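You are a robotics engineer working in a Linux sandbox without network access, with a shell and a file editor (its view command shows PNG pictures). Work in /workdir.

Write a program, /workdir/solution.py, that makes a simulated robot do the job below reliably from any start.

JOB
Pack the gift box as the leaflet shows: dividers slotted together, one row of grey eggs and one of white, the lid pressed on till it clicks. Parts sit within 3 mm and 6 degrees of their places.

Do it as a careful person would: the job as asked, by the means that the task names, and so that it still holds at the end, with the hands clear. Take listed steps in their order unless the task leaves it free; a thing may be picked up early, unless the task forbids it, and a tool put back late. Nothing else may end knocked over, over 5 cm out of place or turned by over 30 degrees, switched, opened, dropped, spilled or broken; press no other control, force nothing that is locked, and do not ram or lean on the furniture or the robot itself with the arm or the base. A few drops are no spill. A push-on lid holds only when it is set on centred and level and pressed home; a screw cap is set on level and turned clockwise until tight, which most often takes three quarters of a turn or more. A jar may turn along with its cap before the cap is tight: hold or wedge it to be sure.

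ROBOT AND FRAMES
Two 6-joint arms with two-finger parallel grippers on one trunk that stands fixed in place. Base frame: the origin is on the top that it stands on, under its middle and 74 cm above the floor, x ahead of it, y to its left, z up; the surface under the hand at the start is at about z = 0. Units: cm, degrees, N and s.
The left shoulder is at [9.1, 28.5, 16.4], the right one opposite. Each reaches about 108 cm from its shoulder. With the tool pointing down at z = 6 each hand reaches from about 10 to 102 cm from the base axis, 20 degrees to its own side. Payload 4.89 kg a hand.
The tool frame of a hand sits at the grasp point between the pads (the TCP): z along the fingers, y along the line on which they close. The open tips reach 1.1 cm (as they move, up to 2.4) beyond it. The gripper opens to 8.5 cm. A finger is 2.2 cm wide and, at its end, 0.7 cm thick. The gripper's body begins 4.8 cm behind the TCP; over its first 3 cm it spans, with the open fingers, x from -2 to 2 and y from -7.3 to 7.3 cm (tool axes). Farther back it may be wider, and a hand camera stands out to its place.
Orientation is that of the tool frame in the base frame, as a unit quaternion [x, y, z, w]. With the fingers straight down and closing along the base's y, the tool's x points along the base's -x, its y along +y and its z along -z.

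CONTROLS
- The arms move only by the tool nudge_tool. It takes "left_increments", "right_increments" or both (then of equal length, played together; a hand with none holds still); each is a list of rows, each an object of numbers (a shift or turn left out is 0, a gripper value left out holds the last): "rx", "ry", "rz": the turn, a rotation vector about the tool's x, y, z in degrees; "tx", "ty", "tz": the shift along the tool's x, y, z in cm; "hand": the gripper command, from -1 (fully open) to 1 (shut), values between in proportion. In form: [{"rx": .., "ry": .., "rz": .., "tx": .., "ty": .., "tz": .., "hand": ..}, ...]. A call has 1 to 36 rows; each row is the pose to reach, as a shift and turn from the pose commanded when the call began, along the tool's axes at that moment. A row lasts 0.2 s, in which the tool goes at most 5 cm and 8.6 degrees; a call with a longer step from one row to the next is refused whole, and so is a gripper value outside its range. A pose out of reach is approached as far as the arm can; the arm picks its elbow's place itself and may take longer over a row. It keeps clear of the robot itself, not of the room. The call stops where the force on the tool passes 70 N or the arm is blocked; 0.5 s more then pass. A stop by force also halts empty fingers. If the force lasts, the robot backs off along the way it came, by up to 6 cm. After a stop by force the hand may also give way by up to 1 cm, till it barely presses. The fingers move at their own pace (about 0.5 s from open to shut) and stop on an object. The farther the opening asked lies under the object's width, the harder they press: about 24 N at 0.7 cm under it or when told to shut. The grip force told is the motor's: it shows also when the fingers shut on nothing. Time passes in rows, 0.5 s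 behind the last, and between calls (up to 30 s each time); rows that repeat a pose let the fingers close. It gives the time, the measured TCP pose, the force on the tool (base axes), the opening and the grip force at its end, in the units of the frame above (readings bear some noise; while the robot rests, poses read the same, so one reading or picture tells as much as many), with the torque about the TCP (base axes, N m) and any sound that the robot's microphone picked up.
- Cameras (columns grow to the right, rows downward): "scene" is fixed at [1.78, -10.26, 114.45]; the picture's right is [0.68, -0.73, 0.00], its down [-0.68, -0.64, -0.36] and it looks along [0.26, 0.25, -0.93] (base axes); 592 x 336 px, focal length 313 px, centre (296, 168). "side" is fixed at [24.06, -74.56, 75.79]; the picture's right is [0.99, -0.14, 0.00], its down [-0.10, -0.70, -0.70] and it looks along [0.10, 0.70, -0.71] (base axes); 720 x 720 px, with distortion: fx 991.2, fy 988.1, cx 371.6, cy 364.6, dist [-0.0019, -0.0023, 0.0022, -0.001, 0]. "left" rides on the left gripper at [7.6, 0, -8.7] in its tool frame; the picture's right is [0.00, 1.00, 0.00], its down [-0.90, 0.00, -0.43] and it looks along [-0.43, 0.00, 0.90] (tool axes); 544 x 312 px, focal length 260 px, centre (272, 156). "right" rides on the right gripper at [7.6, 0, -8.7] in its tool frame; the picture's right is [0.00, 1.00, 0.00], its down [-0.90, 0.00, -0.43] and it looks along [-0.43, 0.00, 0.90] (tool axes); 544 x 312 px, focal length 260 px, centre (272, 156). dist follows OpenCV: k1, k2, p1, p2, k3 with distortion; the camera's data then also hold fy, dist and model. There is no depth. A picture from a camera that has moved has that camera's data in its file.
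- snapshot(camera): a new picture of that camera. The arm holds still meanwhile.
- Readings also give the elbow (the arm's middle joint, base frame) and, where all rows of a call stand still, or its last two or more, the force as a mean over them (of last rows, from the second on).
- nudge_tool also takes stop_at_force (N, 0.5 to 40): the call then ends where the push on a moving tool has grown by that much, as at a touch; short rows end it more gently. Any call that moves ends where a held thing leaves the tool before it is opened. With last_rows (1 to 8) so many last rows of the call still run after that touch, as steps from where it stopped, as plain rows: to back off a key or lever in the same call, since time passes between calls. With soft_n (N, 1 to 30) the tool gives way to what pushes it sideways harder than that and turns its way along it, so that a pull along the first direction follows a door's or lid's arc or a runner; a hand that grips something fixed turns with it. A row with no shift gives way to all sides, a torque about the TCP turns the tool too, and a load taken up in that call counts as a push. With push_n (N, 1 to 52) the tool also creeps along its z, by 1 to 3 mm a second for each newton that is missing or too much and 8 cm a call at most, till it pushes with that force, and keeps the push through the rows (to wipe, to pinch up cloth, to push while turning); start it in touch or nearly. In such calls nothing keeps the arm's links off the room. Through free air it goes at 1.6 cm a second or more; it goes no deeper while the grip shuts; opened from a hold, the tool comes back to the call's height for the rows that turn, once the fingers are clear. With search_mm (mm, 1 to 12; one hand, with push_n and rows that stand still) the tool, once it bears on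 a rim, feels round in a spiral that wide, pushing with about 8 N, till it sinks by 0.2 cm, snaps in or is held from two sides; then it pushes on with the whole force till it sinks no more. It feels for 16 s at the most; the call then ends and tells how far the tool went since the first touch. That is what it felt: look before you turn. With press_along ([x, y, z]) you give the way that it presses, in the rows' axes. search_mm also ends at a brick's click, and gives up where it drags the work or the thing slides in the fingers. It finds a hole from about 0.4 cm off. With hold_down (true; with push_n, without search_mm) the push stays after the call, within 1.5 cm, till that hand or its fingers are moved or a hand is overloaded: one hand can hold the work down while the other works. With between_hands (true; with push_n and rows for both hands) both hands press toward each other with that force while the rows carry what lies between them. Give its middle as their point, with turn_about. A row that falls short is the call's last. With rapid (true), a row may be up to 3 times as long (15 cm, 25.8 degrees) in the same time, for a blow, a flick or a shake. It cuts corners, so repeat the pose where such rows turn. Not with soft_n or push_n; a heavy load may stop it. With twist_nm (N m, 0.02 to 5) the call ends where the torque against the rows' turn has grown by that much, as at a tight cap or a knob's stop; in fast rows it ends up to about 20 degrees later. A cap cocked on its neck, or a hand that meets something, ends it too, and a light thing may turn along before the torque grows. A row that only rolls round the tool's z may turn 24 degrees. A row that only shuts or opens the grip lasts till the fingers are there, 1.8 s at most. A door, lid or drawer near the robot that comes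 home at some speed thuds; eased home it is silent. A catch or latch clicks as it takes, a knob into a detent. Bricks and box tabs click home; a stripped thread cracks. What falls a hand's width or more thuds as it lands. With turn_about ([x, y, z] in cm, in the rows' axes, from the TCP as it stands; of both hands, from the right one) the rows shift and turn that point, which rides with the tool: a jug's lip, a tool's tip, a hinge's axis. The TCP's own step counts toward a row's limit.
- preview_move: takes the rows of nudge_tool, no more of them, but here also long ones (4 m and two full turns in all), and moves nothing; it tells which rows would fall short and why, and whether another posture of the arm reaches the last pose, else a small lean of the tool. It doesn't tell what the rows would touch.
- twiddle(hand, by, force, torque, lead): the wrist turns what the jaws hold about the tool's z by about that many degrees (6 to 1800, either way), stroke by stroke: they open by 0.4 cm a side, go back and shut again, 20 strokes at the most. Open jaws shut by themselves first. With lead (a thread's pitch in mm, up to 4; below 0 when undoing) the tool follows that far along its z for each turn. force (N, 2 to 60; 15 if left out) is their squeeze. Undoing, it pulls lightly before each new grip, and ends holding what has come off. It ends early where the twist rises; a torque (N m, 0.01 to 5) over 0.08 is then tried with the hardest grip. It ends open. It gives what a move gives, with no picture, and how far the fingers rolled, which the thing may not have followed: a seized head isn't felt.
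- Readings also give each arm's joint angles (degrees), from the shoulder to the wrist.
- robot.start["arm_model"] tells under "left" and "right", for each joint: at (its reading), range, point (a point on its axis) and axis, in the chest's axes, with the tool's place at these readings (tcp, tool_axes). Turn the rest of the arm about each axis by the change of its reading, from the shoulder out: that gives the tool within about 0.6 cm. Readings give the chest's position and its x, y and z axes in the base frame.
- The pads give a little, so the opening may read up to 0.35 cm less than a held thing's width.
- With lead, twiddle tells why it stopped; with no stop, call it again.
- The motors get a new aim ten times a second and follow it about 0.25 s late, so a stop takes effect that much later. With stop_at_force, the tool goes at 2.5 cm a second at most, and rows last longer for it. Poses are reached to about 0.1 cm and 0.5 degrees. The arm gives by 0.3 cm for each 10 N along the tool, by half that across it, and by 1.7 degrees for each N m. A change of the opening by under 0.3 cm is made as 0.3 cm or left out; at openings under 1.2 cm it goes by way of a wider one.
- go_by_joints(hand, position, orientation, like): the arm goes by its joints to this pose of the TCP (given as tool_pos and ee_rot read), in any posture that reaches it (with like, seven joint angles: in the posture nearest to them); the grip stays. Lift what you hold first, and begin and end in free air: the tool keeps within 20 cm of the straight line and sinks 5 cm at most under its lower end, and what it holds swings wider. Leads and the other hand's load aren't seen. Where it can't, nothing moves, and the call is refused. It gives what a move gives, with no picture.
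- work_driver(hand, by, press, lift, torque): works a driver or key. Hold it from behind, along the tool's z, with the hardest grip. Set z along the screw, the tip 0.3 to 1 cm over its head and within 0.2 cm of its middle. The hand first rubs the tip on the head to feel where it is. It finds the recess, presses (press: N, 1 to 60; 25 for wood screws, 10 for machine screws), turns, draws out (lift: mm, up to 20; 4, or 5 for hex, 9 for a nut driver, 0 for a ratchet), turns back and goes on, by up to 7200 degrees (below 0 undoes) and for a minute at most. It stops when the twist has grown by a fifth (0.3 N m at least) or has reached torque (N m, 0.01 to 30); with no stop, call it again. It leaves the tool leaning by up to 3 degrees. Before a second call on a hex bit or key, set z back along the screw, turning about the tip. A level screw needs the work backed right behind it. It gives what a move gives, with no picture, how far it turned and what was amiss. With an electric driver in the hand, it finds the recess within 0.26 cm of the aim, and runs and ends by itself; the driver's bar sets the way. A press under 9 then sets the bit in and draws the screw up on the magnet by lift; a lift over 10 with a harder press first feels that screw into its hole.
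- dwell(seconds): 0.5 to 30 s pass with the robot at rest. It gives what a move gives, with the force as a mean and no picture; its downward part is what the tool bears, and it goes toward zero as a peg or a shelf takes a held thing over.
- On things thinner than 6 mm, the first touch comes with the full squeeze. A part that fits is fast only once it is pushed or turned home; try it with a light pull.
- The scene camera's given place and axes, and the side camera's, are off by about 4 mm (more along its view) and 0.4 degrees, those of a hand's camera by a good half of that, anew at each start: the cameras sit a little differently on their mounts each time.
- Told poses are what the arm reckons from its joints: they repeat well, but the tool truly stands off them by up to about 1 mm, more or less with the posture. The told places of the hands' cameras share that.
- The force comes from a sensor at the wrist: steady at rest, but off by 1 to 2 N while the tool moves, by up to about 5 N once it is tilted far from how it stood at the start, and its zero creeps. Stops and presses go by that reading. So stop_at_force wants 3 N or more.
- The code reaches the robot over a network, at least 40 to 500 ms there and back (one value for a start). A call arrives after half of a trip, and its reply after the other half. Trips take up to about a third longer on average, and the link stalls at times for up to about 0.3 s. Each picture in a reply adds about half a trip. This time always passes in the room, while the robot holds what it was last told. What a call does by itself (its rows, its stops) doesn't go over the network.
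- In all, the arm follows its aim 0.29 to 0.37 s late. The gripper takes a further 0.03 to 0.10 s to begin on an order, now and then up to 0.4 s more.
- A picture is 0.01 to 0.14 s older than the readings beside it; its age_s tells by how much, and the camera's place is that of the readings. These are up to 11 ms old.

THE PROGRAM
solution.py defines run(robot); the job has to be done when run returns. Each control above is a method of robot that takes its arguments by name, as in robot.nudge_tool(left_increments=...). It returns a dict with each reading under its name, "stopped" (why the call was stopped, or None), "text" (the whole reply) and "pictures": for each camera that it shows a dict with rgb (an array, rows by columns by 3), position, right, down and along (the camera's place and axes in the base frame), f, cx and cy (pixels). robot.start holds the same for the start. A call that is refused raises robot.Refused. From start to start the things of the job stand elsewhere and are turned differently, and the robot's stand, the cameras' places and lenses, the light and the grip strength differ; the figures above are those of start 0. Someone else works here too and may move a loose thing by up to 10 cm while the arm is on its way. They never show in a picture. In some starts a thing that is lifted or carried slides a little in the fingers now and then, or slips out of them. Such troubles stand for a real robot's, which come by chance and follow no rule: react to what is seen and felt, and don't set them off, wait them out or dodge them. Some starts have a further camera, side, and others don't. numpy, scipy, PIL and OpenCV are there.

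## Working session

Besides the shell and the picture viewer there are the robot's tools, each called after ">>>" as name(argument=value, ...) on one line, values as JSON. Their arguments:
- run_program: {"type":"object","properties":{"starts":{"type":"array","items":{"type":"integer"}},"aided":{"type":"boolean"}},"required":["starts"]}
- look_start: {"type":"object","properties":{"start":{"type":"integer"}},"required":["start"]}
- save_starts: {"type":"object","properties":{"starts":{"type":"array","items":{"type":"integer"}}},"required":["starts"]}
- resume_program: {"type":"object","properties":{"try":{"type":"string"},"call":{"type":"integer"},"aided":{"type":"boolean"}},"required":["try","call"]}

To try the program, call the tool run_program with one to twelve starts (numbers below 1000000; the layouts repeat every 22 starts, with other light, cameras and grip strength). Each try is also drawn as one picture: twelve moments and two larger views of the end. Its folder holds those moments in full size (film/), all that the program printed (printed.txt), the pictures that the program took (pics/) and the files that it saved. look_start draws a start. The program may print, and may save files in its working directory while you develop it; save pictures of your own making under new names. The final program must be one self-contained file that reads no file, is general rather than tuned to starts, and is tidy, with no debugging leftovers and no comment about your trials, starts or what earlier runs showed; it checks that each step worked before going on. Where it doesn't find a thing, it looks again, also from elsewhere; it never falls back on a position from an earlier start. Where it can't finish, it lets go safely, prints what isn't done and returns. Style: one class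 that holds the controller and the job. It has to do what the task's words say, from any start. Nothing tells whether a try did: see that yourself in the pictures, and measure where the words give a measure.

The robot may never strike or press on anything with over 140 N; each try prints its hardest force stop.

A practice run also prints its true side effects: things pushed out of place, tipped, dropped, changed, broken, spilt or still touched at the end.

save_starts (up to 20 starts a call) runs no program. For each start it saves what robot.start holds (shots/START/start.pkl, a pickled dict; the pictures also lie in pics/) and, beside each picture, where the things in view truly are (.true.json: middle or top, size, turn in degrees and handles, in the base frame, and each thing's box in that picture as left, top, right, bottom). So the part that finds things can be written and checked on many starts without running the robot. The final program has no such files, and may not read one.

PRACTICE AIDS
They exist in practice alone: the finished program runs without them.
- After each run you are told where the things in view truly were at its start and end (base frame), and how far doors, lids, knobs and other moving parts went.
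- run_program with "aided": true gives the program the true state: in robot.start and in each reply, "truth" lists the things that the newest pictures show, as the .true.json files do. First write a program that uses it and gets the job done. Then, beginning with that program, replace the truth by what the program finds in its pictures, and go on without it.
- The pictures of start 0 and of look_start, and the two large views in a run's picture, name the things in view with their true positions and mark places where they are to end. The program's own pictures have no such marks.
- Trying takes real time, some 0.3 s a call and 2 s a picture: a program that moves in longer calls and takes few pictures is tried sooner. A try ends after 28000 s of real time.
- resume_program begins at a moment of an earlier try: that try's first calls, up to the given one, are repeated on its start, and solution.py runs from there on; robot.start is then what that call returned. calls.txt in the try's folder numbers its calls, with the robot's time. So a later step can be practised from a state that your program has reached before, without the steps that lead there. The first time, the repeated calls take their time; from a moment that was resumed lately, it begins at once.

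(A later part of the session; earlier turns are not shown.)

```bash
cd /workdir; cat src/p3.py
```

```text
    # ----------------------------------------------------------------- finding

    def viewpoints(self, hand, point, distance, yaws, pitches):
        """Poses from which a hand's camera sees a point from a distance, and their costs. The
        first yaw and the first pitch are those wished for."""
        turns = np.array([(*point[:3], yaw, pitch, 0) for pitch in pitches for yaw in yaws])
        poses = compose(turns, (7.6 - 0.24 * distance, 0, 0.97 * distance - 8.7, 0, 0, 0))
        state = self.opening(hand), self.load[hand]
        room = self.own_room(hand, poses, *state, FREE_HEIGHT)
        if self.load[OTHER[hand]]:
            room = np.minimum(room, self.shared_room(hand, poses, *state, self.pose(OTHER[hand])))
        cost = np.abs(wrap(turns[:, 3] - yaws[0])) / 60 + np.abs(turns[:, 4] - pitches[0]) / 12
        return poses, np.where(room > -0.5, cost + 4 * np.maximum(1 - room, 0), 30)

    def view(self, hand, *wishes):
        """Takes a picture from the best of the viewpoints; gives none if none can be reached."""
        poses, costs = self.viewpoints(hand, *wishes)
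        for index in np.argsort(costs)[:4]:
            if costs[index] < 30 and self.reach(hand, poses[index]):
                return [self.look(hand)]
        return []

    def look_around(self, point, distance, yaws, pitches, hands=HANDS):
        """Pictures of a point from several sides, by the hand that gets there best."""
        wishes = [(point, distance, yaw + np.array([0, -20, 20, -45, 45]), pitches) for yaw in yaws]
        hand = min(hands, key=lambda hand: sum(self.viewpoints(hand, *wish)[1].min() for wish in wishes)
                   + 2 * (hand != self.active))
        wishes.sort(key=lambda wish: wrap(wish[2][0] - self.arm(hand, (*point[:2], 20, 0, 0, 0))[2][0]))
        pictures = [picture for wish in wishes for picture in self.view(hand, *wish)]
        if not pictures:
            raise RuntimeError('no camera gets to the place')
        return pictures

    def track(self, pictures, thing, freedom):
        """Corrects a thing's pose, if it is seen near there."""
        fit = self.best_fit(pictures, thing.kind, thing.pose, freedom)
        if fit.support >= SUPPORT[thing.kind]:
            thing.pose = facing(fit.pose, thing.pose)
        return fit.support >= SUPPORT[thing.kind]

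    def spot_box(self, pictures):
        """The box, roughly, from its colour in some pictures."""
        pose, _ = self.search(pictures, 'box', [self.off_leaflet(picture) for picture in pictures])
        if pose is None:
            raise RuntimeError('the box is not seen')
        return SimpleNamespace(kind='box', pose=facing(pose, self.box.pose) if self.box else pose)

    def find_box(self, pictures):
        if not self.track(pictures, self.box, LYING['box']):
            box = self.spot_box(pictures)
            if not self.track(pictures, box, LYING['box']):
                raise RuntimeError('the box is not seen clearly')
            self.box = box

    def calibrate(self, hand):
        """Finds how a hand's camera sits on its mount, by looking at the box from all sides."""
        given = self.mount[hand]
        yaws = self.box.pose[3] + np.array([[45, 225], [135, 315]])
        pictures = [picture for distance, sides in zip((24, 32), yaws)
                    for picture in self.look_around(self.box.pose, distance, sides, (12, 0, 25, -15), [hand])]
        for start in (self.box, self.spot_box(pictures)):
            fit = self.fit(pictures, 'box', start.pose, (1, 1, 0, 5, 0, 0), 1.2, camera_freedom=0.4)
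            if fit.support > 0.8:
                self.box.pose = fit.pose
                return
            self.mount[hand] = given
        raise RuntimeError(f'the pictures of the {hand} camera do not agree')

    def inside(self):
        return [SimpleNamespace(kind=kind, pose=compose(self.box.pose, spot)) for kind, spot in self.packed]

    def slot_contrast(self, pictures, kind, pose):
        """How clearly a divider's slots show where a pose puts them."""
        shifts = lattice(np.arange(-0.75, 0.8, 0.05), [0], [0])
        points = carry(matrix(pose), SLOTS[kind] + shifts[:, None])
        total = 0
        for picture in pictures:
            pixels = self.project(picture, points)[0].astype(np.float32)
            colours = cv2.remap(picture.rgb, pixels, None, cv2.INTER_LINEAR)
            seen = cv2.remap(picture.seen.astype(np.uint8), pixels, None, cv2.INTER_NEAREST)
            yellow = colours @ (-0.3, 1.3, -1)
            dips = (np.minimum(yellow[:-20], yellow[20:]) - yellow[10:-10]) * (seen[:-20] & seen[20:])
            total += dips.mean(1).max()
        return total

    def settled(self, pictures, kind, pose):
        """The pose of a divider or lid put the right way up, and level if that fits as well."""
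        level = np.r_[pose[:4], 0, 90 * np.round(pose[5] / 90)]
        plain = self.best_fit(pictures, kind, level, (0.4, 0.6, 0.4, 3, 0, 0))
        if plain.support > self.fit(pictures, kind, pose, np.zeros(6), 0.3).support - 0.08:
            pose = plain.pose
        if kind == 'lid':
            return pose
        ways = pose, compose(pose, (0, 0, 0, 0, 0, 180))
        if abs(matrix(pose)[2, 2]) > 0.9:
            return max(ways, key=lambda way: matrix(way)[2, 2])
        return max(ways, key=lambda way: self.slot_contrast(pictures, kind, way))

    def poses_of(self, pictures, kind):
        """The poses at which some pictures show things of a kind that are not packed."""
        if kind in EGGS:
            fits = [fit for picture in pictures for fit in self.eggs_in(picture, kind)]
            return [fit.pose for fit in sorted(fits, key=lambda fit: -fit.support)]
        rivals = {'lid': ['box'], 'long': [], 'short': ['long']}[kind]
        known = self.inside() + [t for t in (self.box, *self.things) if t.kind in rivals]
        poses = []
        for _ in range(sum(k == kind and (k, spot) not in self.packed for k, spot in SPOTS)):
            masks = [self.off_leaflet(picture) for picture in pictures]
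            for picture, mask in zip(pictures, masks):
                for middle, (length, width, height), _ in self.blocks(known):
                    corners = lattice(*np.outer(np.add((length, width, height), 0.3), (-1, 1)))
                    mask &= ~self.cover(picture, carry(matrix(middle), corners))
            thing = SimpleNamespace(kind=kind, pose=self.search(pictures, kind, masks)[0])
            if thing.pose is None or not self.track(pictures, thing, FALLEN):
                break
            poses.append(self.settled(pictures, kind, thing.pose))
            known.append(thing)
        return poses

    def take_stock(self, pictures, point, radius):
        """Finds anew the loose parts within a radius of a point."""
        for kind in dict.fromkeys(kind for kind, spot in SPOTS if (kind, spot) not in self.packed):
            found = [SimpleNamespace(kind=kind, pose=pose) for pose in self.poses_of(pictures, kind)]
            self.things = [t for t in self.things if t.kind != kind or apart(t.pose, point) > radius]
            for thing in found:
                if all(t.kind != kind or apart(t.pose, thing.pose) > 2 for t in self.things + self.inside()):
                    self.things.append(thing)

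    def survey(self):
        """Looks over the whole work top, from other places each time."""
        shift = 6 * min(self.surveys, 1) * CIRCLE[self.surveys * 19 % len(CIRCLE)]
        self.surveys += 1
        pictures = []
        for hand, x, y in VIEWS:
            yaws = self.pose(hand)[3] + np.arange(0, 360, 30)
            pictures += self.view(hand, shift + (x, y, 0), 48, yaws, (12, 0, 25, -15))
        pose, misfit = self.search(pictures, 'leaflet', [picture.seen for picture in pictures])
        if misfit < 0.2:
            self.leaflet = SimpleNamespace(kind='leaflet', pose=pose)
        if self.uncalibrated:
            self.box = self.spot_box(pictures)
        while self.uncalibrated:
            self.calibrate(self.uncalibrated[-1])
            self.uncalibrated.pop()
        self.find_box(pictures)
        self.take_stock(pictures, self.box.pose, np.inf)

    def study(self, point):
        """Looks closely at what lies about a point of the work top."""
        pictures = self.look_around((*point[:2], 2), 32, point[3] + np.array([50, 130, 270]), (-12, 0, 12, 25))
        if apart(point, self.box.pose) < 15:
            self.track(pictures, self.box, LYING['box'])
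        self.take_stock(pictures, np.r_[point[:2], 2], 13)

    # ---------------------------------------------------------------- choosing

    @staticmethod
    def grips(kind):
        """The ways to hold a thing: the hand's pose on it, the width held, a cost, and whether
        the thing can go into the box when so held."""
        options = []
        for pitch in (0, 12, -12, 24, -24, 36, -36):
            for flip in (0, 180):
                if kind in EGGS:
                    for turn in (0, 20, -20, 40, -40, 65, -65, 90):
                        width = 2 * np.hypot(2.25 * np.cos(np.radians(turn)), 2.75 * np.sin(np.radians(turn)))
                        for depth, cost in ((0.25, 0), (-0.85, 5)):
                            grip = backed((0, 0, 0, flip + turn, pitch, 0), tip_length(width) - depth)
                            options.append((grip, width, cost + abs(pitch) / 8 + min(abs(turn), 50) / 12, True))
                    continue
                along, height, width = HOLDS[kind]
                for roll in (0, 20, -20, 40, -40, 180) if kind in DIVIDERS else (0,):
                    centre = compose((0, 0, 0, flip, 0, roll), (along, 0, height - 1.7, 0, pitch, 0))
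                    options.append((backed(centre, 1.7), width, abs(pitch) / 3 + min(abs(roll), 60) / 4, roll != 180))
                for along in EDGE_HOLDS.get(kind, ()):
                    for roll in (90, -90, 70, -70, 110, -110):
                        centre = compose((along, 0, 0, 0, 0, roll), (0, 0, 0, flip, pitch, 0))
                        cost = 8 + abs(pitch) / 2 + abs(abs(roll) - 90) / 4
                        options.append((backed(centre, tip_length(2.8) - 0.3), 2.8, cost, False))
        return [np.array(column) for column in zip(*options)]

    def spare_room(self, hand, poses, opening, load=None):
        """The room that an arm has at each pose when the other one rests where it is best."""
        shared = [self.shared_room(hand, poses, opening, load, rest) for rest in self.rests(OTHER[hand])]
        return np.minimum(self.own_room(hand, poses, opening, load), np.max(shared, 0))

    def choose(self, things, spot):
        """The best thing, hand and grip for filling a spot of the box."""
        plans = []
        for thing in things:
            neighbours = [TOP, *self.blocks([t for t in (self.box, *self.inside(), *self.things) if t is not thing])]
            options = self.grips(thing.kind)
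            from_above = (matrix(thing.pose) @ matrix(options[0]))[:, 2, 2] > 0.7
            grips, widths, costs, direct = (column[from_above] for column in options)
            grasps = compose(thing.pose, grips)
            puts = [compose(compose(self.box.pose, spot), compose(flip, grips)) for flip in (np.zeros(6), HALF_TURN)]
            for hand in HANDS:
                pick = np.minimum(self.spare_room(hand, grasps, 6.5), self.spare_room(hand, backed(grasps, HOVER), 6.5))
                put = np.max([np.minimum(self.spare_room(hand, p, 5), self.spare_room(hand, raised(p, 7), 5))
                              for p in puts], 0)
                room = np.minimum(np.minimum(pick, np.where(direct, put, 9)), 1.5)
                for index in np.flatnonzero(room > -2.5):
                    grasp = grasps[index]
                    tried = sum(h == hand and np.all(np.abs(relative(grasp, pose)) < (1, 1, 0.6, 10, 8, 8))
                                for h, pose in self.failed)
                    for play in (2.0, 1.1, 0.6):
                        centres = np.concatenate([self.arm(hand, grasp, widths[index] + p)[0] for p in (0, play)])
                        gap = min(block_gaps(centres[:, JAWS:], RADII[JAWS:], neighbours).min(), 0.4)
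                        cost = (costs[index] - 3 * room[index] + 5 * max(-room[index], 0) - 12 * gap + 40 * max(-gap, 0) + 2 / play
                                + 1.2 * (hand != self.active) + 6 * tried)
                        plans.append(SimpleNamespace(cost=cost, thing=thing, hand=hand, grip=grips[index],
                                                     width=widths[index], play=play, direct=direct[index]))
                        if gap == 0.4:
                            break
        if not plans:
            raise RuntimeError(f'no arm reaches the {NAMES[things[0].kind]}')
        return min(plans, key=lambda plan: plan.cost)
```

```bash
cd /workdir; cat src/p4.py; cat src/dbg.py; cat dev/ed.py dev/lg.sh dev/judge.py
```

```text
    # ------------------------------------------------------------------ taking

    def follow_thing(self, plan):
        """Looks at the thing to be taken; tells how far the pose for grasping it has moved."""
        thing, before = plan.thing, compose(plan.thing.pose, plan.grip)
        if not self.track([self.look(plan.hand)], thing, LYING[thing.kind]):
            self.things = [t for t in self.things if t is not thing]
            raise RuntimeError(f'the {NAMES[thing.kind]} is no longer where it was seen')
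        change = relative(before, compose(thing.pose, plan.grip))
        return max(np.linalg.norm(change[:3]), abs(change[3]) / 15)

    def approach(self, things, spot):
        """Chooses what to take and how, and brings the open hand over it."""
        for _ in range(4):
            plan = self.choose(things, spot)
            self.active, grasp = plan.hand, compose(plan.thing.pose, plan.grip)
            self.failed.append((plan.hand, grasp))
            self.set_grip(plan.hand, plan.width + plan.play)
            self.travel(plan.hand, backed(grasp, HOVER), [grasp])
            if self.follow_thing(plan) < 0.8:
                return plan
            self.failed.pop()
        raise RuntimeError(f'the {NAMES[things[0].kind]} does not keep its place')

    def grasp(self, plan):
        """Goes down over a thing, makes sure that it is still there, and shuts the hand on it."""
        hand, thing = plan.hand, plan.thing
        self.straight(hand, backed(compose(thing.pose, plan.grip), 4.5), stop_at_force=8)
        if self.follow_thing(plan) > 1.5:
            raise RuntimeError(f'the {NAMES[thing.kind]} was moved')
        grasp = compose(thing.pose, plan.grip)
        self.straight(hand, backed(grasp, 3.5), stop_at_force=8)
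        self.straight(hand, grasp, 0.5, stop_at_force=4)
        if apart(self.pose(hand), grasp) > 0.5:
            raise RuntimeError(f'something is in the way beside the {NAMES[thing.kind]}')
        if thing.kind not in DIVIDERS and self.follow_thing(plan) > 0.8:
            raise RuntimeError(f'the {NAMES[thing.kind]} was moved')
        self.set_grip(hand, 0)
        if not 0.55 * plan.width < self.opening(hand) < 1.1 * plan.width + 0.2:
            self.set_grip(hand, plan.width + plan.play)
            raise RuntimeError(f'the {hand} hand did not get hold of the {NAMES[thing.kind]}')
        grip = relative(self.pose(hand), thing.pose) * (1, 0, 1, 1, 1, 1)
        if thing.kind not in EGGS:
            grip[3::2] = 90 * np.round(grip[3::2] / 90)
        self.load[hand] = SimpleNamespace(kind=thing.kind, grip=grip, width=self.opening(hand), origin=self.pose(hand))
        self.things = [t for t in self.things if t is not thing]
        self.failed.pop()

    def lift(self, hand):
        start = self.pose(hand)
        self.follow(hand, self.path([start, raised(start, 3), raised(backed(start, 5), 3)], 2))

    def held(self, hand):
        load = self.load[hand]
        return SimpleNamespace(kind=load.kind, pose=compose(self.pose(hand), load.grip))

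    def meetings(self, giver):
        """Poses of a divider in the air, each with a grip for the other hand, the best first."""
        taker, load = OTHER[giver], self.load[giver]
        plates = np.array([(x, y, 24, yaw, 0, roll) for x in (26, 33, 40) for y in (-12, 0, 12)
                           for yaw in range(0, 360, 30) for roll in (-90, -55, -35, 35, 55, 90)])
        gives, meetings = compose(plates, inverse(load.grip)), []
        along, height, _ = HOLDS[load.kind]
        for flip in (0, 180):
            grip = compose((0, 0, 0, flip, 0, 0), (along, 0, height, 0, 0, 0))
            takes = compose(plates, grip)
            room = [self.own_room(giver, gives, 4, load, FREE_HEIGHT), self.own_room(giver, backed(gives, HOVER), 4)]
            for poses in (takes, backed(takes, HOVER)):
                between = sphere_gaps(self.arm(taker, poses, 3)[0], RADII, self.arm(giver, gives, 3)[0], RADII)
                room += [self.own_room(taker, poses, 3, None, FREE_HEIGHT), between - 2]
            upright = np.minimum(matrix(gives)[:, 2, 2], matrix(takes)[:, 2, 2])
            merit = np.minimum(room, 2).min(0) + np.minimum(room, 6).mean(0) / 2 + 3 * upright
            meetings += zip(merit, gives, [grip] * len(gives))
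        return [(give, grip) for _, give, grip in sorted(meetings, key=lambda meeting: -meeting[0])[:6]]

    def hand_over(self, giver):
        """Passes a divider to the other hand, which takes it by its faces, the right way up."""
        taker, load = OTHER[giver], self.load[giver]
        self.set_grip(taker, 3)
        for give, grip in self.meetings(giver):
            if self.reach(giver, give) and self.reach(taker, backed(compose(self.held(giver).pose, grip), HOVER)):
                break
        else:
            raise RuntimeError('the hands cannot meet')
        for distance in (5, 0):
            plate = self.held(giver)
            if not self.track([self.look(hand) for hand in HANDS], plate, FALLEN):
                raise RuntimeError(f'the {NAMES[load.kind]} is not seen in the {giver} hand')
            load.grip = relative(self.pose(giver), plate.pose)
            if self.straight(taker, backed(compose(plate.pose, grip), distance), 1, stop_at_force=5):
                raise RuntimeError('the hands touched')
        self.set_grip(taker, 0)
        if not 0.15 < self.opening(taker) < 0.5:
            self.set_grip(taker, 3)
            raise RuntimeError(f'the {taker} hand did not get hold of the {NAMES[load.kind]}')
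        self.load[giver] = None
        origin = compose((*load.origin[:2], 1.4, load.origin[3], 0, 0), grip)
        self.load[taker] = SimpleNamespace(kind=load.kind, grip=inverse(grip), width=self.opening(taker), origin=origin)
        self.active = taker
        self.set_grip(giver, load.width + 1.5)
        self.straight(giver, backed(self.pose(giver), HOVER))
        return taker

    # ----------------------------------------------------------------- placing

    def putting(self, hand, spot):
        """The pose of a hand whose load is at a spot of the box."""
        return compose(compose(self.box.pose, spot), inverse(self.load[hand].grip))

    def measure(self, hand, side_view):
        """Measures how a load sits in its hand and where the box lies under it. A side view from
        the other hand shows the box that a lid covers. For a divider it shows height and slope,
        once it is tied in by the box that both cameras see."""
        held, own = self.held(hand), [self.look(hand)]
        if held.kind == 'lid':
            before, pictures = self.box.pose, own
            if side_view:
                self.find_box(side_view)
                change = relative(before, self.box.pose)
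                self.box.pose = compose(before, change * (0.4 if np.linalg.norm(change[:3]) < 0.3 else 1))
        else:
            self.find_box(own)
            tie, pictures = SimpleNamespace(kind='box', pose=self.box.pose), own + side_view
            if side_view and self.track(side_view, tie, TIED):
                side_view[0].pose = compose(self.box.pose, relative(tie.pose, side_view[0].pose))
        if not self.track(pictures, held, HELD[held.kind]) and held.kind not in EGGS:
            raise RuntimeError(f'the {NAMES[held.kind]} is not seen in the {hand} hand')
        self.load[hand].grip = relative(self.pose(hand), held.pose)

    def align(self, hand, spot):
        """Brings a load to rest just over a spot."""
        kind, other = self.load[hand].kind, OTHER[hand]
        side_view = []
        for _ in range(3):
            goal = self.putting(hand, spot)
            self.travel(hand, raised(goal, 8), [goal])
            if kind not in EGGS:
                place = raised(compose(self.box.pose, spot), 3)
                yaws = place[3] + np.add.outer((90, 270), (0, -20, 20, -40, 40)).ravel()
                side_view = self.view(other, place, 32, yaws, (-30, -20, -40, -8))
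            self.measure(hand, side_view)
            if apart(self.putting(hand, spot), goal) < 2:
                break
        for _ in range(3):
            goal = self.putting(hand, spot)
            self.straight(hand, raised(goal, 2.4 if kind == 'lid' else 3.7), stop_at_force=8)
            self.measure(hand, [self.look(other)] if side_view and kind != 'lid' else [])
            if apart(self.putting(hand, spot), goal) < 0.25:
                break

    def hook_in(self, hand, spot):
        """Leads the end of the long divider that the camera sees between its ribs and up to the
        wall, so that the other end is sure to clear the wall too."""
        end = -np.sign(np.cos(np.radians(self.load[hand].grip[3])))
        corner = np.array([9.25 * end, 0, -1.4, 0, 0, 0])
        for inward, height, slope in ((0.25, 3.5, 5), (0.25, 2.15, 5), (-0.15, 2.15, 5), (-0.15, 2.15, 0)):
            tilted = compose(corner + (-inward * end, 0, height, 0, slope * end, 0), -corner)
            if self.straight(hand, self.putting(hand, compose(spot, tilted)), 0.4, stop_at_force=6):
                return False
        return True

    def lower(self, hand, spot):
        """Lowers a load into a spot; tells whether it went home."""
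        kind, goal = self.load[hand].kind, self.putting(hand, spot)
        if kind == 'long':
            if not self.hook_in(hand, spot):
                return False
        else:
            self.straight(hand, np.r_[goal[:2], self.pose(hand)[2], goal[3:]])
        if kind in EGGS:
            tips = (self.arm(hand, goal, self.opening(hand))[0][0, FINGERS:, 2] - RADII[FINGERS:]).min()
            goal = raised(goal, max(RIM - tips, 0))
            self.straight(hand, goal, 0.5, stop_at_force=5)
            return self.pose(hand)[2] - goal[2] < 0.6
        self.clicked = False
        self.straight(hand, raised(goal, -0.3), 0.3, stop_at_force=6)
        if self.pose(hand)[2] - goal[2] > 0.9:
            return False
        self.rise(hand, -1.8, 0.2, stop_at_force=28 if kind == 'lid' else 12)
        return self.clicked if kind == 'lid' else self.pose(hand)[2] - goal[2] < 0.35

    def let_go(self, hand):
        thing, load, self.load[hand] = self.held(hand), self.load[hand], None
        if load.kind in EGGS:
            thing.pose[2:] = min(thing.pose[2], 2.65), thing.pose[3], 0, 0
        self.things.append(thing)
        self.set_grip(hand, load.width + (0.6 if load.kind in EGGS else 1.3))
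        self.rise(hand, 8)

    def place(self, hand, spot):
        """Puts a load into a spot, either way round, and lets go."""
        def comfort(way):
            goal = self.putting(hand, way)
            room = self.spare_room(hand, [goal, raised(goal, 8)], self.opening(hand), self.load[hand]).min()
            return min(room, 1.5) - abs(wrap(goal[3] - self.pose(hand)[3])) / 400

        spot = max(spot, compose(spot, HALF_TURN), key=comfort)
        for x, y in ((0, 0), (0, 0), (0.1, 0.08), (-0.1, -0.08), (-0.1, 0.08), (0.1, -0.08)):
            self.align(hand, spot)
            if self.lower(hand, compose(spot, (x, y, 0, 0, 0, 0))):
                return self.let_go(hand)
            self.rise(hand, 4, 1)
        raise RuntimeError(f'the {NAMES[self.load[hand].kind]} does not go into its place')

    def set_right(self, hand, pose, spot):
        """Shifts an egg that has been gripped where it lay in its cell to the middle of the cell."""
        self.load[hand].grip = relative(self.pose(hand), np.r_[pose[:2], spot[2], pose[3], 0, 0]) * (1, 0, 1, 1, 1, 1)
        self.rise(hand, 0.3)
        self.lower(hand, facing(spot, relative(self.box.pose, pose)))
        self.let_go(hand)

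    # ----------------------------------------------------------------- the job

    def loose(self, kind, spot, distance):
        """The parts of a kind that lie within a distance of a spot and are not yet known to sit well."""
        return [t for t in self.things if t.kind == kind and apart(t.pose, compose(self.box.pose, spot)) < distance]

    def misfit(self, thing, spot):
        """How far a part is off its spot, seen from two sides, as a share of what is allowed."""
        kind = thing.kind
        pitches = (12, 0, 25) if kind in EGGS else (-25, -12, 0, 12)
        pictures = self.look_around(thing.pose, 26, thing.pose[3] + np.array([90, 270]), pitches)
        if kind != 'lid':
            self.find_box(pictures)
        if not self.track(pictures, thing, PLACED[kind]):
            raise RuntimeError(f'the {NAMES[kind]} is not seen where it was put')
        x, y, z, yaw, pitch, _ = relative(compose(self.box.pose, spot), thing.pose)
        if kind == 'lid':
            return abs(z) if self.clicked else np.inf
        if kind in EGGS:
            return max(np.hypot(x, y) / 0.3, z / 0.8, abs(wrap(yaw, 180)) / 6)
        return max(abs(x) / 1.0, abs(y) / 0.35, z / 0.5, abs(wrap(yaw, 180)) / 6, abs(pitch) / 3.5)

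    def install(self, kind, spot):
        """Fetches a part and puts it into a spot. One that lies wrongly there is taken first."""
        def candidates():
            return self.loose(kind, spot, 4.4 if kind in EGGS else 11) or self.loose(kind, spot, np.inf)

        if not candidates():
            self.survey()
        things = candidates()
        if things and kind in DIVIDERS:
            first = things[0].pose
            self.study(first)
            things = sorted(candidates(), key=lambda t: apart(t.pose, first))[:1]
        if not things:
            raise RuntimeError(f'no {NAMES[kind]} is seen')
        measured = things[0].pose
        plan = self.approach(things, spot)
        self.grasp(plan)
        if kind in EGGS and max(apart(measured, plan.thing.pose), apart(measured, compose(self.box.pose, spot))) < 0.9:
            self.set_right(plan.hand, measured, spot)
        else:
            self.lift(plan.hand)
            self.place(plan.hand if plan.direct else self.hand_over(plan.hand), spot)

    def free_hands(self):
        """Lifts the hands clear, and sets down what one still holds where it was taken."""
        for hand in HANDS:
            if self.pose(hand)[2] < 14:
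                self.rise(hand, 16 - self.pose(hand)[2])
        for hand in HANDS:
            if self.load[hand]:
                origin = self.load[hand].origin
                self.travel(hand, raised(origin, 8), [origin])
                self.straight(hand, origin, 0.5, stop_at_force=4)
                self.let_go(hand)

    def fill(self, kind, spot):
        """Sees to it that a spot holds its part; tells whether it does. A part is set right until
        it sits well within what is allowed; the margin asked for shrinks each time."""
        self.failed, troubled, limit = [], False, 0.75
        for _ in range(12):
            try:
                if troubled:
                    self.free_hands()
                if self.uncalibrated:
                    self.survey()
                elif troubled:
                    self.study(self.pose(self.active))
                troubled = False
                for thing in self.loose(kind, spot, 1.5):
                    if self.misfit(thing, spot) < limit:
                        self.things = [t for t in self.things if t is not thing]
                        self.packed.add((kind, spot))
                        return True
                    limit = min(limit + 0.1, 1.3)
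                self.install(kind, spot)
            except (RuntimeError, self.robot.Refused) as setback:
                print(f'Setback: {setback}.')
                troubled = True
        return False

    def pack(self):
        """Does the job. Every egg is looked at once more before the lid goes on."""
        for hand in HANDS:
            self.rise(hand, 38 - self.pose(hand)[2], 4)
        for kind, spot in SPOTS[:-1] + SPOTS[3:]:
            if (kind, spot) in self.packed:
                self.packed.remove((kind, spot))
                self.things.append(SimpleNamespace(kind=kind, pose=compose(self.box.pose, spot)))
            if not self.fill(kind, spot):
                print('Not done:', ', '.join(NAMES[k] for k, s in SPOTS if (k, s) not in self.packed))
                break
        for _ in range(3):
            try:
                return self.free_hands()
            except (RuntimeError, self.robot.Refused) as setback:
                print(f'Setback: {setback}.')


def run(robot):
    Packer(robot).pack()


# ---- debugging layer (not part of the final program)
import pickle, traceback, time
KIND = {'long divider': 'long', 'short divider': 'short', 'grey duck egg': 'grey', 'white duck egg': 'white', 'clear lid': 'lid', 'gift box': 'box', 'leaflet': 'leaflet'}
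def true_thing(t):
    k = KIND.get(t['name'])
    if k is None: return None
    p = np.r_[t['centre'], t['yaw'], 0, 0].astype(float)
    if k == 'box': p[2] -= 1.7
    if k == 'lid': p[2] -= 3.1
    if k in EGGS and p[2] < 2.35: p[2] = 2.25
    if k == 'leaflet': p = compose(p + (0, 0, -p[2], 90, 0, 0), (-9.65, 0, 0, 0, 0, 0))
    return SimpleNamespace(kind=k, pose=p, tilt=t['tilt'])
class Spy:
    def __init__(s, robot): s.r = robot; s.start = robot.start; s.Refused = robot.Refused; s.calls = 0
    def snapshot(s, camera): s.calls += 1; s.last = s.r.snapshot(camera=camera); return s.last
    def nudge_tool(s, **k): s.calls += 1; return s.r.nudge_tool(**k)
    def preview_move(s, **k): s.calls += 1; return s.r.preview_move(**k)
F = lambda v, n=2: '[' + ' '.join(f'{x:.{n}f}' for x in v) + ']'
class Logged(Packer):
    def __init__(self, robot):
        super().__init__(Spy(robot)); self.shots = []; self.log = open('log.txt', 'w'); self.stack = []; self.truth = []; self.fits = []
    def say(self, *a): print(f"{self.reading['time']:6.1f} c{self.robot.calls} p{len(self.shots) - 1}", *a, file=self.log, flush=True)
    def look(self, hand):
        q = super().look(hand); r = self.robot.last
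        p = dict(r['pictures'][hand]); p['png'] = cv2.imencode('.png', p.pop('rgb'))[1]
        q.truth = self.truth = [t for t in map(true_thing, r.get('truth') or []) if t]; q.index = len(self.shots)
        p.update(label='/'.join(self.stack[-2:]), hand=hand, reading={**{k: v for k, v in self.reading.items() if k not in ('pictures', 'text')}, 'truth': r.get('truth')},
                 load=self.load[hand] and (self.load[hand].kind, self.load[hand].grip), loads={h: l and vars(l).copy() for h, l in self.load.items()}, tint=self.tint[hand])
        self.shots.append(p); return q
    def error(self, kind, pose, pictures=None):
        T = [t for t in ([t for p in pictures for t in p.truth] if pictures else self.truth) if t.kind == kind]
        if not T: return ''
        t = min(T, key=lambda t: apart(t.pose, pose)); tp = t.pose.copy(); tp[3] = pose[3] + wrap(tp[3] - pose[3], 180)
        return 'err ' + F(relative(tp, pose)[:4]) + f' tilt {t.tilt}'
    def true_off(self, kind, spot):
        b = [t for t in self.truth if t.kind == 'box']; T = [t for t in self.truth if t.kind == kind]
        if not b or not T: return ''
        place = compose(facing(b[0].pose, self.box.pose), spot); t = min(T, key=lambda t: apart(t.pose, place))
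        return F(relative(place, facing(t.pose, place))[:4])
    def track(self, pictures, thing, freedom):
        before = thing.pose.copy(); ok = super().track(pictures, thing, freedom); pose, support = self.last_fit.pose, self.last_fit.support
        self.fits.append(dict(pics=[p.index for p in pictures], poses=[p.pose for p in pictures], kind=thing.kind, before=before, freedom=freedom, pose=pose, support=support, mount=dict(self.mount), where='/'.join(self.stack[-2:])))
        self.say('   ', '/'.join(self.stack[-2:]), thing.kind, f'n{len(pictures)}', 'OK' if ok else 'NO', f'{support:.2f}', F(pose, 1), self.error(thing.kind, pose, pictures)); return ok
    def fit(self, *a, **k):
        self.last_plain = super().fit(*a, **k); return self.last_plain
    def best_fit(self, *a, **k):
        self.last_fit = super().best_fit(*a, **k); return self.last_fit
    def follow(self, hand, path, **o):
        start = self.pose(hand)
        try: return super().follow(hand, path, **o)
        except RuntimeError as e:
            if 'short' in str(e) and 'fell' in str(e):
                here = self.pose(hand); st = self.opening(hand), self.load[hand]; k = np.linalg.norm(path[:, :3] - here[:3], axis=1).argmin(); P = path[k:k + 3]
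                self.say('    SHORT', hand, 'from', F(start, 0), 'to', F(path[-1], 0), 'at', F(here, 0), 'other', F(self.pose(OTHER[hand]), 0), 'own', F(self.own_room(hand, P, *st)), 'shared', F(self.shared_room(hand, P, *st, self.pose(OTHER[hand]))),
                         self.reading[hand + '_joint angles'], self.reading[OTHER[hand] + '_joint angles'], repr(self.reading['text'][:300]))
            raise
    def nudge(self, hand, rows, **o):
        r = super().nudge(hand, rows, **o)
        if r or self.reading.get('heard'): self.say('    stop', self.stack[-1:], hand, o, F(self.pose(hand)), self.reading.get('heard', ''), '' if not r or 'as much as was asked' in r else r[:110])
        return r
def wrapped(name, after=None):
    def method(self, *a, **k):
        self.stack.append(name); t0 = time.process_time()
        try:
            r = getattr(Packer, name)(self, *a, **k)
            if after: self.say(name, after(self, r, *a), f'cpu {time.process_time() - t0:.0f}')
            return r
        except (RuntimeError, self.robot.Refused) as e:
            if not hasattr(e, 'told'): e.told = 1; self.say('SETBACK in', self.stack, e)
            raise
        finally: self.stack.pop()
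    setattr(Logged, name, method)
for name in ('study', 'measure', 'align', 'approach', 'free_hands', 'set_right', 'lift', 'hook_in'): wrapped(name)
wrapped('survey', lambda s, r: F(s.leaflet.pose, 1) if s.leaflet else 'NO LEAFLET')
wrapped('calibrate', lambda s, r, h: f'{h} {F(s.box.pose)} {s.error("box", s.box.pose)} {F(pose_of(s.mount[h]))} support {s.last_plain.support:.2f}')
wrapped('take_stock', lambda s, r, p, *a: ''.join(f'\n        {t.kind} {F(t.pose, 1)} {s.error(t.kind, t.pose, p)}' for t in s.things))
wrapped('choose', lambda s, r, *a: f'{r.thing.kind} {r.hand} grip {F(r.grip, 1)} play {r.play} cost {r.cost:.1f} direct {r.direct}')
wrapped('grasp', lambda s, r, p: f'opening {s.opening(p.hand)} {F(s.load[p.hand].grip)}')
wrapped('hand_over', lambda s, r, h: f'{F(s.pose(h), 0)} {F(s.pose(r), 0)}')
wrapped('lower', lambda s, r, h, spot: f'{r} off {F(relative(compose(s.box.pose, spot), s.held(h).pose))}')
wrapped('misfit', lambda s, r, t, spot: f'{t.kind} {r:.2f} {F(relative(compose(s.box.pose, spot), t.pose))} true {s.true_off(t.kind, spot)}')
wrapped('fill', lambda s, r, k, spot: f'======== {k} {spot[:2]} {r}')
def run(robot):
    p = Logged(robot)
    try: p.pack()
    finally: pickle.dump(p.shots, open('shots.pkl', 'wb')); pickle.dump(p.fits, open('fits.pkl', 'wb'))
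def sub(f,a,b):
    f='/workdir/src/'+f+'.py'; s=open(f).read(); assert s.count(a)==1,(f,a,s.count(a)); open(f,'w').write(s.replace(a,b))
def between(f,a,b,new):
    f='/workdir/src/'+f+'.py'; s=open(f).read(); i=s.index(a); j=s.index(b,i) if b else len(s); open(f,'w').write(s[:i]+new+s[j:])
for r in "$@"; do echo "#### $r"; grep -E "SETBACK|SHORT|misfit [a-z]+ (0.[6-9]|[1-9i])|lower False| NO [01]|hand_over|thud" /workdir/runs/$r/log.txt | grep -v "take_stock lid" | sed 's/ cpu [0-9]*$//; s/  */ /g' | cut -c1-${W:-170}; done
import sys; sys.path.insert(0,'/workdir/dev')
from offline import *
for run in sys.argv[1:]:
    sh=shots(run); T=[t for t in map(S.true_thing,sh[-1]['reading']['truth']) if t]; b=[t for t in T if t.kind=='box'][0]; out=[]
    for t in T:
        if t.kind in('box','leaflet'): continue
        best=min((S.relative(S.compose(S.compose(b.pose,f),s),t.pose) for k,s in S.SPOTS if k==t.kind for f in (np.zeros(6),S.HALF_TURN)),key=lambda e:np.linalg.norm(e[:3]))
        out.append(f"{t.kind[0]}{np.linalg.norm(best[:3]):.2f}/{abs(S.wrap(best[3],180)):.0f}")
    print(run,len(out),*out)
```

>>> run_program(starts=[12,13,14,15,16], aided=true)

```text
start 12: the program ran to its end; ended at 1365 s after 563 calls; force stops 0; side effects: none; picture: runs/014_start12/film.png
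truly, at the start (base frame, cm): gift box middle [29.3, 10.9, 1.7], turned 152.0 degrees; long divider middle [48.0, -15.7, 2.4], turned -88.0 degrees; short divider middle [39.6, -16.0, 2.4], turned -88.0 degrees; short divider middle [43.8, -15.9, 2.4], turned -88.0 degrees; grey duck egg middle [44.6, 42.7, 2.3], turned -90.0 degrees; grey duck egg middle [47.1, 23.7, 2.3], turned 86.0 degrees; grey duck egg middle [21.5, 32.9, 2.3], turned 130.0 degrees; white duck egg middle [29.5, 54.3, 2.3], turned 160.0 degrees; white duck egg middle [47.5, 35.6, 2.3], turned 6.0 degrees; white duck egg middle [48.7, 2.1, 2.3], turned 172.0 degrees; clear lid middle [20.3, -17.8, 3.1], turned -135.0 degrees; egg flat middle [32.2, 37.0, 0.6], turned -90.0 degrees; leaflet middle [64.4, 12.6, 13.3], turned -90.0 degrees; divider stand middle [43.8, -15.9, 1.0], turned -88.0 degrees
truly, at the end (base frame, cm): gift box middle [29.2, 11.0, 1.7], turned 152.0 degrees; long divider middle [29.2, 11.0, 1.8], turned -28.0 degrees; short divider middle [39.8, -15.8, 2.4], turned -89.0 degrees; short divider middle [44.0, -15.8, 2.4], turned -89.0 degrees; grey duck egg middle [44.6, 42.7, 2.3], turned -90.0 degrees; grey duck egg middle [47.1, 23.7, 2.3], turned 86.0 degrees; grey duck egg middle [21.5, 32.9, 2.3], turned 130.0 degrees; white duck egg middle [29.5, 54.3, 2.3], turned 160.0 degrees; white duck egg middle [47.5, 35.6, 2.3], turned 6.0 degrees; white duck egg middle [48.7, 2.1, 2.3], turned 172.0 degrees; clear lid middle [20.3, -17.8, 3.1], turned -135.0 degrees; divider stand middle [44.0, -15.9, 1.0], turned -89.0 degrees; leaflet middle [64.4, 12.6, 13.3], turned -90.0 degrees; egg flat middle [32.2, 37.0, 0.6], turned -90.0 degrees
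Setback: the right arm fell short.
Setback: the right arm fell short.
Setback: the right arm fell short.
Setback: the right arm fell short.
Setback: the right arm fell short.
Setback: the right arm fell short.
Setback: the right arm fell short.
Setback: the right arm fell short.
Setback: the right arm fell short.
Setback: the right arm fell short.
Setback: the right arm fell short.
Setback: the right arm fell short.
Not done: short divider, short divider, grey egg, grey egg, grey egg, white egg, white egg, white egg, lid

start 13: the program ran to its end; ended at 927 s after 386 calls; force stops 0; side effects: none; picture: runs/014_start13/film.png
truly, at the start (base frame, cm): gift box middle [27.3, 5.0, 1.7], turned -88.0 degrees; long divider middle [45.0, -19.5, 2.4], turned -107.0 degrees; short divider middle [36.9, -17.0, 2.4], turned -107.0 degrees; short divider middle [40.9, -18.3, 2.4], turned -107.0 degrees; grey duck egg middle [39.2, 39.4, 2.7], turned 19.0 degrees; grey duck egg middle [38.5, 13.8, 2.3], turned 74.0 degrees; grey duck egg middle [13.3, 19.1, 2.3], turned -40.0 degrees; white duck egg middle [18.9, 27.4, 2.3], turned -180.0 degrees; white duck egg middle [41.9, 19.6, 2.3], turned -25.0 degrees; white duck egg middle [42.2, 5.9, 2.3], turned 165.0 degrees; clear lid middle [12.3, -21.3, 3.1], turned -88.0 degrees; leaflet middle [63.8, 9.2, 13.3], turned -91.0 degrees; divider stand middle [40.9, -18.3, 1.0], turned -107.0 degrees; egg flat middle [36.2, 37.5, 0.6], turned -72.0 degrees
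truly, at the end (base frame, cm): gift box middle [27.4, 5.0, 1.7], turned -88.0 degrees; long divider middle [27.4, 5.1, 1.8], turned -88.0 degrees; short divider middle [27.3, 8.2, 1.8], turned -178.0 degrees; short divider middle [27.4, 1.9, 1.8], turned -178.0 degrees; grey duck egg middle [30.1, 5.2, 2.7], turned 91.0 degrees; grey duck egg middle [29.9, 11.4, 2.7], turned 91.0 degrees; grey duck egg middle [30.3, -1.2, 2.7], turned -88.0 degrees; white duck egg middle [24.7, 4.9, 2.7], turned 92.0 degrees; white duck egg middle [24.5, 11.1, 2.7], turned -87.0 degrees; white duck egg middle [24.9, -1.4, 2.7], turned 93.0 degrees; clear lid middle [27.4, 5.0, 5.1], turned -88.0 degrees; divider stand middle [40.9, -18.2, 1.0], turned -106.0 degrees; leaflet middle [63.8, 9.2, 13.3], turned -91.0 degrees; egg flat middle [36.2, 37.5, 0.6], turned -72.0 degrees; purple lollipop middle [39.4, 95.9, 5.1], turned -90.0 degrees; orange lollipop middle [34.6, 95.9, 5.1], turned -90.0 degrees

start 14: the program ran to its end; ended at 1135 s after 484 calls; force stops 0; side effects: none; picture: runs/014_start14/film.png
truly, at the start (base frame, cm): gift box middle [34.7, 2.3, 1.7], turned 102.0 degrees; long divider middle [47.5, -20.4, 2.4], turned -76.0 degrees; short divider middle [39.3, -22.4, 2.4], turned -76.0 degrees; short divider middle [43.4, -21.4, 2.4], turned -76.0 degrees; grey duck egg middle [43.2, 27.8, 2.3], turned -112.0 degrees; grey duck egg middle [15.3, 6.5, 2.3], turned 175.0 degrees; grey duck egg middle [45.5, 40.5, 2.3], turned 51.0 degrees; white duck egg middle [13.0, 29.6, 2.3], turned 96.0 degrees; white duck egg middle [20.5, 16.0, 2.3], turned 95.0 degrees; white duck egg middle [41.8, 50.2, 2.3], turned -48.0 degrees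; clear lid middle [17.1, -17.0, 3.1], turned -104.0 degrees; divider stand middle [43.4, -21.4, 1.0], turned -76.0 degrees; leaflet middle [62.1, 7.9, 13.3], turned -88.0 degrees; egg flat middle [32.2, 32.0, 0.6], turned -90.0 degrees
truly, at the end (base frame, cm): gift box middle [34.9, 2.2, 1.7], turned 102.0 degrees; long divider middle [34.9, 2.2, 1.8], turned -78.0 degrees; short divider middle [34.2, 5.2, 1.8], turned 12.0 degrees; short divider middle [35.6, -0.9, 1.8], turned 13.0 degrees; grey duck egg middle [33.7, -4.4, 2.7], turned -77.0 degrees; grey duck egg middle [30.9, 7.8, 2.7], turned 103.0 degrees; grey duck egg middle [32.2, 1.6, 2.7], turned 101.0 degrees; white duck egg middle [37.4, 2.9, 2.7], turned 101.0 degrees; white duck egg middle [38.8, -3.3, 2.7], turned 103.0 degrees; white duck egg middle [36.2, 8.8, 2.7], turned -77.0 degrees; clear lid middle [34.9, 2.2, 5.1], turned -78.0 degrees; divider stand middle [43.3, -21.5, 1.0], turned -77.0 degrees; leaflet middle [62.1, 7.9, 13.3], turned -88.0 degrees; egg flat middle [32.2, 32.0, 0.6], turned -90.0 degrees
Setback: the long divider slipped out of the right hand.
Setback: the white egg is no longer where it was seen.
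Setback: something is in the way beside the white egg.
Setback: something is in the way beside the white egg.

start 15: the program ran to its end; ended at 933 s after 399 calls; force stops 0; side effects: none; picture: runs/014_start15/film.png
truly, at the start (base frame, cm): gift box middle [32.5, -0.6, 1.7], turned -94.0 degrees; long divider middle [48.4, -24.0, 2.4], turned -90.0 degrees; short divider middle [40.0, -24.0, 2.4], turned -90.0 degrees; short divider middle [44.2, -24.0, 2.4], turned -90.0 degrees; grey duck egg middle [18.4, -6.1, 2.3], turned 82.0 degrees; grey duck egg middle [29.7, 44.4, 2.3], turned 46.0 degrees; grey duck egg middle [43.9, -0.3, 2.3], turned -57.0 degrees; white duck egg middle [45.8, 9.1, 2.3], turned -165.0 degrees; white duck egg middle [7.5, 26.7, 2.3], turned 112.0 degrees; white duck egg middle [50.0, 17.7, 2.3], turned -75.0 degrees; clear lid middle [19.8, -23.6, 3.1], turned 33.0 degrees; leaflet middle [61.7, -11.1, 13.3], turned -89.0 degrees; divider stand middle [44.2, -24.0, 1.0], turned -90.0 degrees; egg flat middle [32.2, 27.0, 0.6], turned -90.0 degrees
truly, at the end (base frame, cm): gift box middle [32.8, -0.8, 1.7], turned -93.0 degrees; long divider middle [32.8, -0.8, 1.8], turned -94.0 degrees; short divider middle [32.6, -4.0, 1.8], turned -4.0 degrees; short divider middle [32.9, 2.3, 1.8], turned -4.0 degrees; grey duck egg middle [35.1, -7.3, 2.7], turned 86.0 degrees; grey duck egg middle [35.4, -0.9, 2.7], turned 85.0 degrees; grey duck egg middle [35.8, 5.2, 2.7], turned -98.0 degrees; white duck egg middle [30.5, 5.5, 2.7], turned -94.0 degrees; white duck egg middle [29.8, -7.0, 2.7], turned 85.0 degrees; white duck egg middle [30.1, -0.7, 2.7], turned -94.0 degrees; clear lid middle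 [32.8, -0.8, 5.1], turned 87.0 degrees; leaflet middle [61.7, -11.1, 13.3], turned -89.0 degrees; divider stand middle [44.2, -24.0, 1.0], turned -90.0 degrees; egg flat middle [32.2, 27.0, 0.6], turned -90.0 degrees; purple lollipop middle [39.4, 85.9, 5.1], turned -90.0 degrees; orange lollipop middle [34.6, 85.9, 5.1], turned -90.0 degrees

start 16: the program ran to its end; ended at 891 s after 406 calls; force stops 0; side effects: none; picture: runs/014_start16/film.png
truly, at the start (base frame, cm): gift box middle [30.3, 5.3, 1.7], turned -89.0 degrees; long divider middle [47.4, -19.5, 2.4], turned -105.0 degrees; short divider middle [39.3, -17.4, 2.4], turned -105.0 degrees; short divider middle [43.4, -18.5, 2.4], turned -105.0 degrees; grey duck egg middle [45.4, 24.2, 2.3], turned 126.0 degrees; grey duck egg middle [42.3, 8.1, 2.3], turned -129.0 degrees; grey duck egg middle [18.8, 15.2, 2.3], turned 127.0 degrees; white duck egg middle [38.4, 54.7, 2.3], turned 150.0 degrees; white duck egg middle [47.8, 39.0, 2.3], turned -70.0 degrees; white duck egg middle [12.3, 24.6, 2.3], turned 121.0 degrees; clear lid middle [12.2, -20.3, 3.1], turned 67.0 degrees; leaflet middle [63.1, 9.1, 13.3], turned -89.0 degrees; divider stand middle [43.4, -18.5, 1.0], turned -105.0 degrees; egg flat middle [32.2, 37.0, 0.6], turned -90.0 degrees
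truly, at the end (base frame, cm): gift box middle [30.6, 5.0, 1.7], turned -89.0 degrees; long divider middle [30.6, 4.9, 1.8], turned -88.0 degrees; short divider middle [30.7, 1.7, 1.8], turned -179.0 degrees; short divider middle [30.5, 8.0, 1.8], turned -178.0 degrees; grey duck egg middle [27.7, 11.3, 2.7], turned 94.0 degrees; grey duck egg middle [28.0, -1.3, 2.7], turned -87.0 degrees; grey duck egg middle [27.9, 4.9, 2.7], turned 94.0 degrees; white duck egg middle [33.0, 11.3, 2.7], turned 94.0 degrees; white duck egg middle [33.2, 4.9, 2.7], turned -90.0 degrees; white duck egg middle [33.3, -1.2, 2.7], turned 92.0 degrees; clear lid middle [30.6, 5.0, 5.1], turned 91.0 degrees; divider stand middle [43.4, -18.4, 1.0], turned -105.0 degrees; egg flat middle [32.2, 37.0, 0.6], turned -90.0 degrees; leaflet middle [63.1, 9.1, 13.3], turned -89.0 degrees
```

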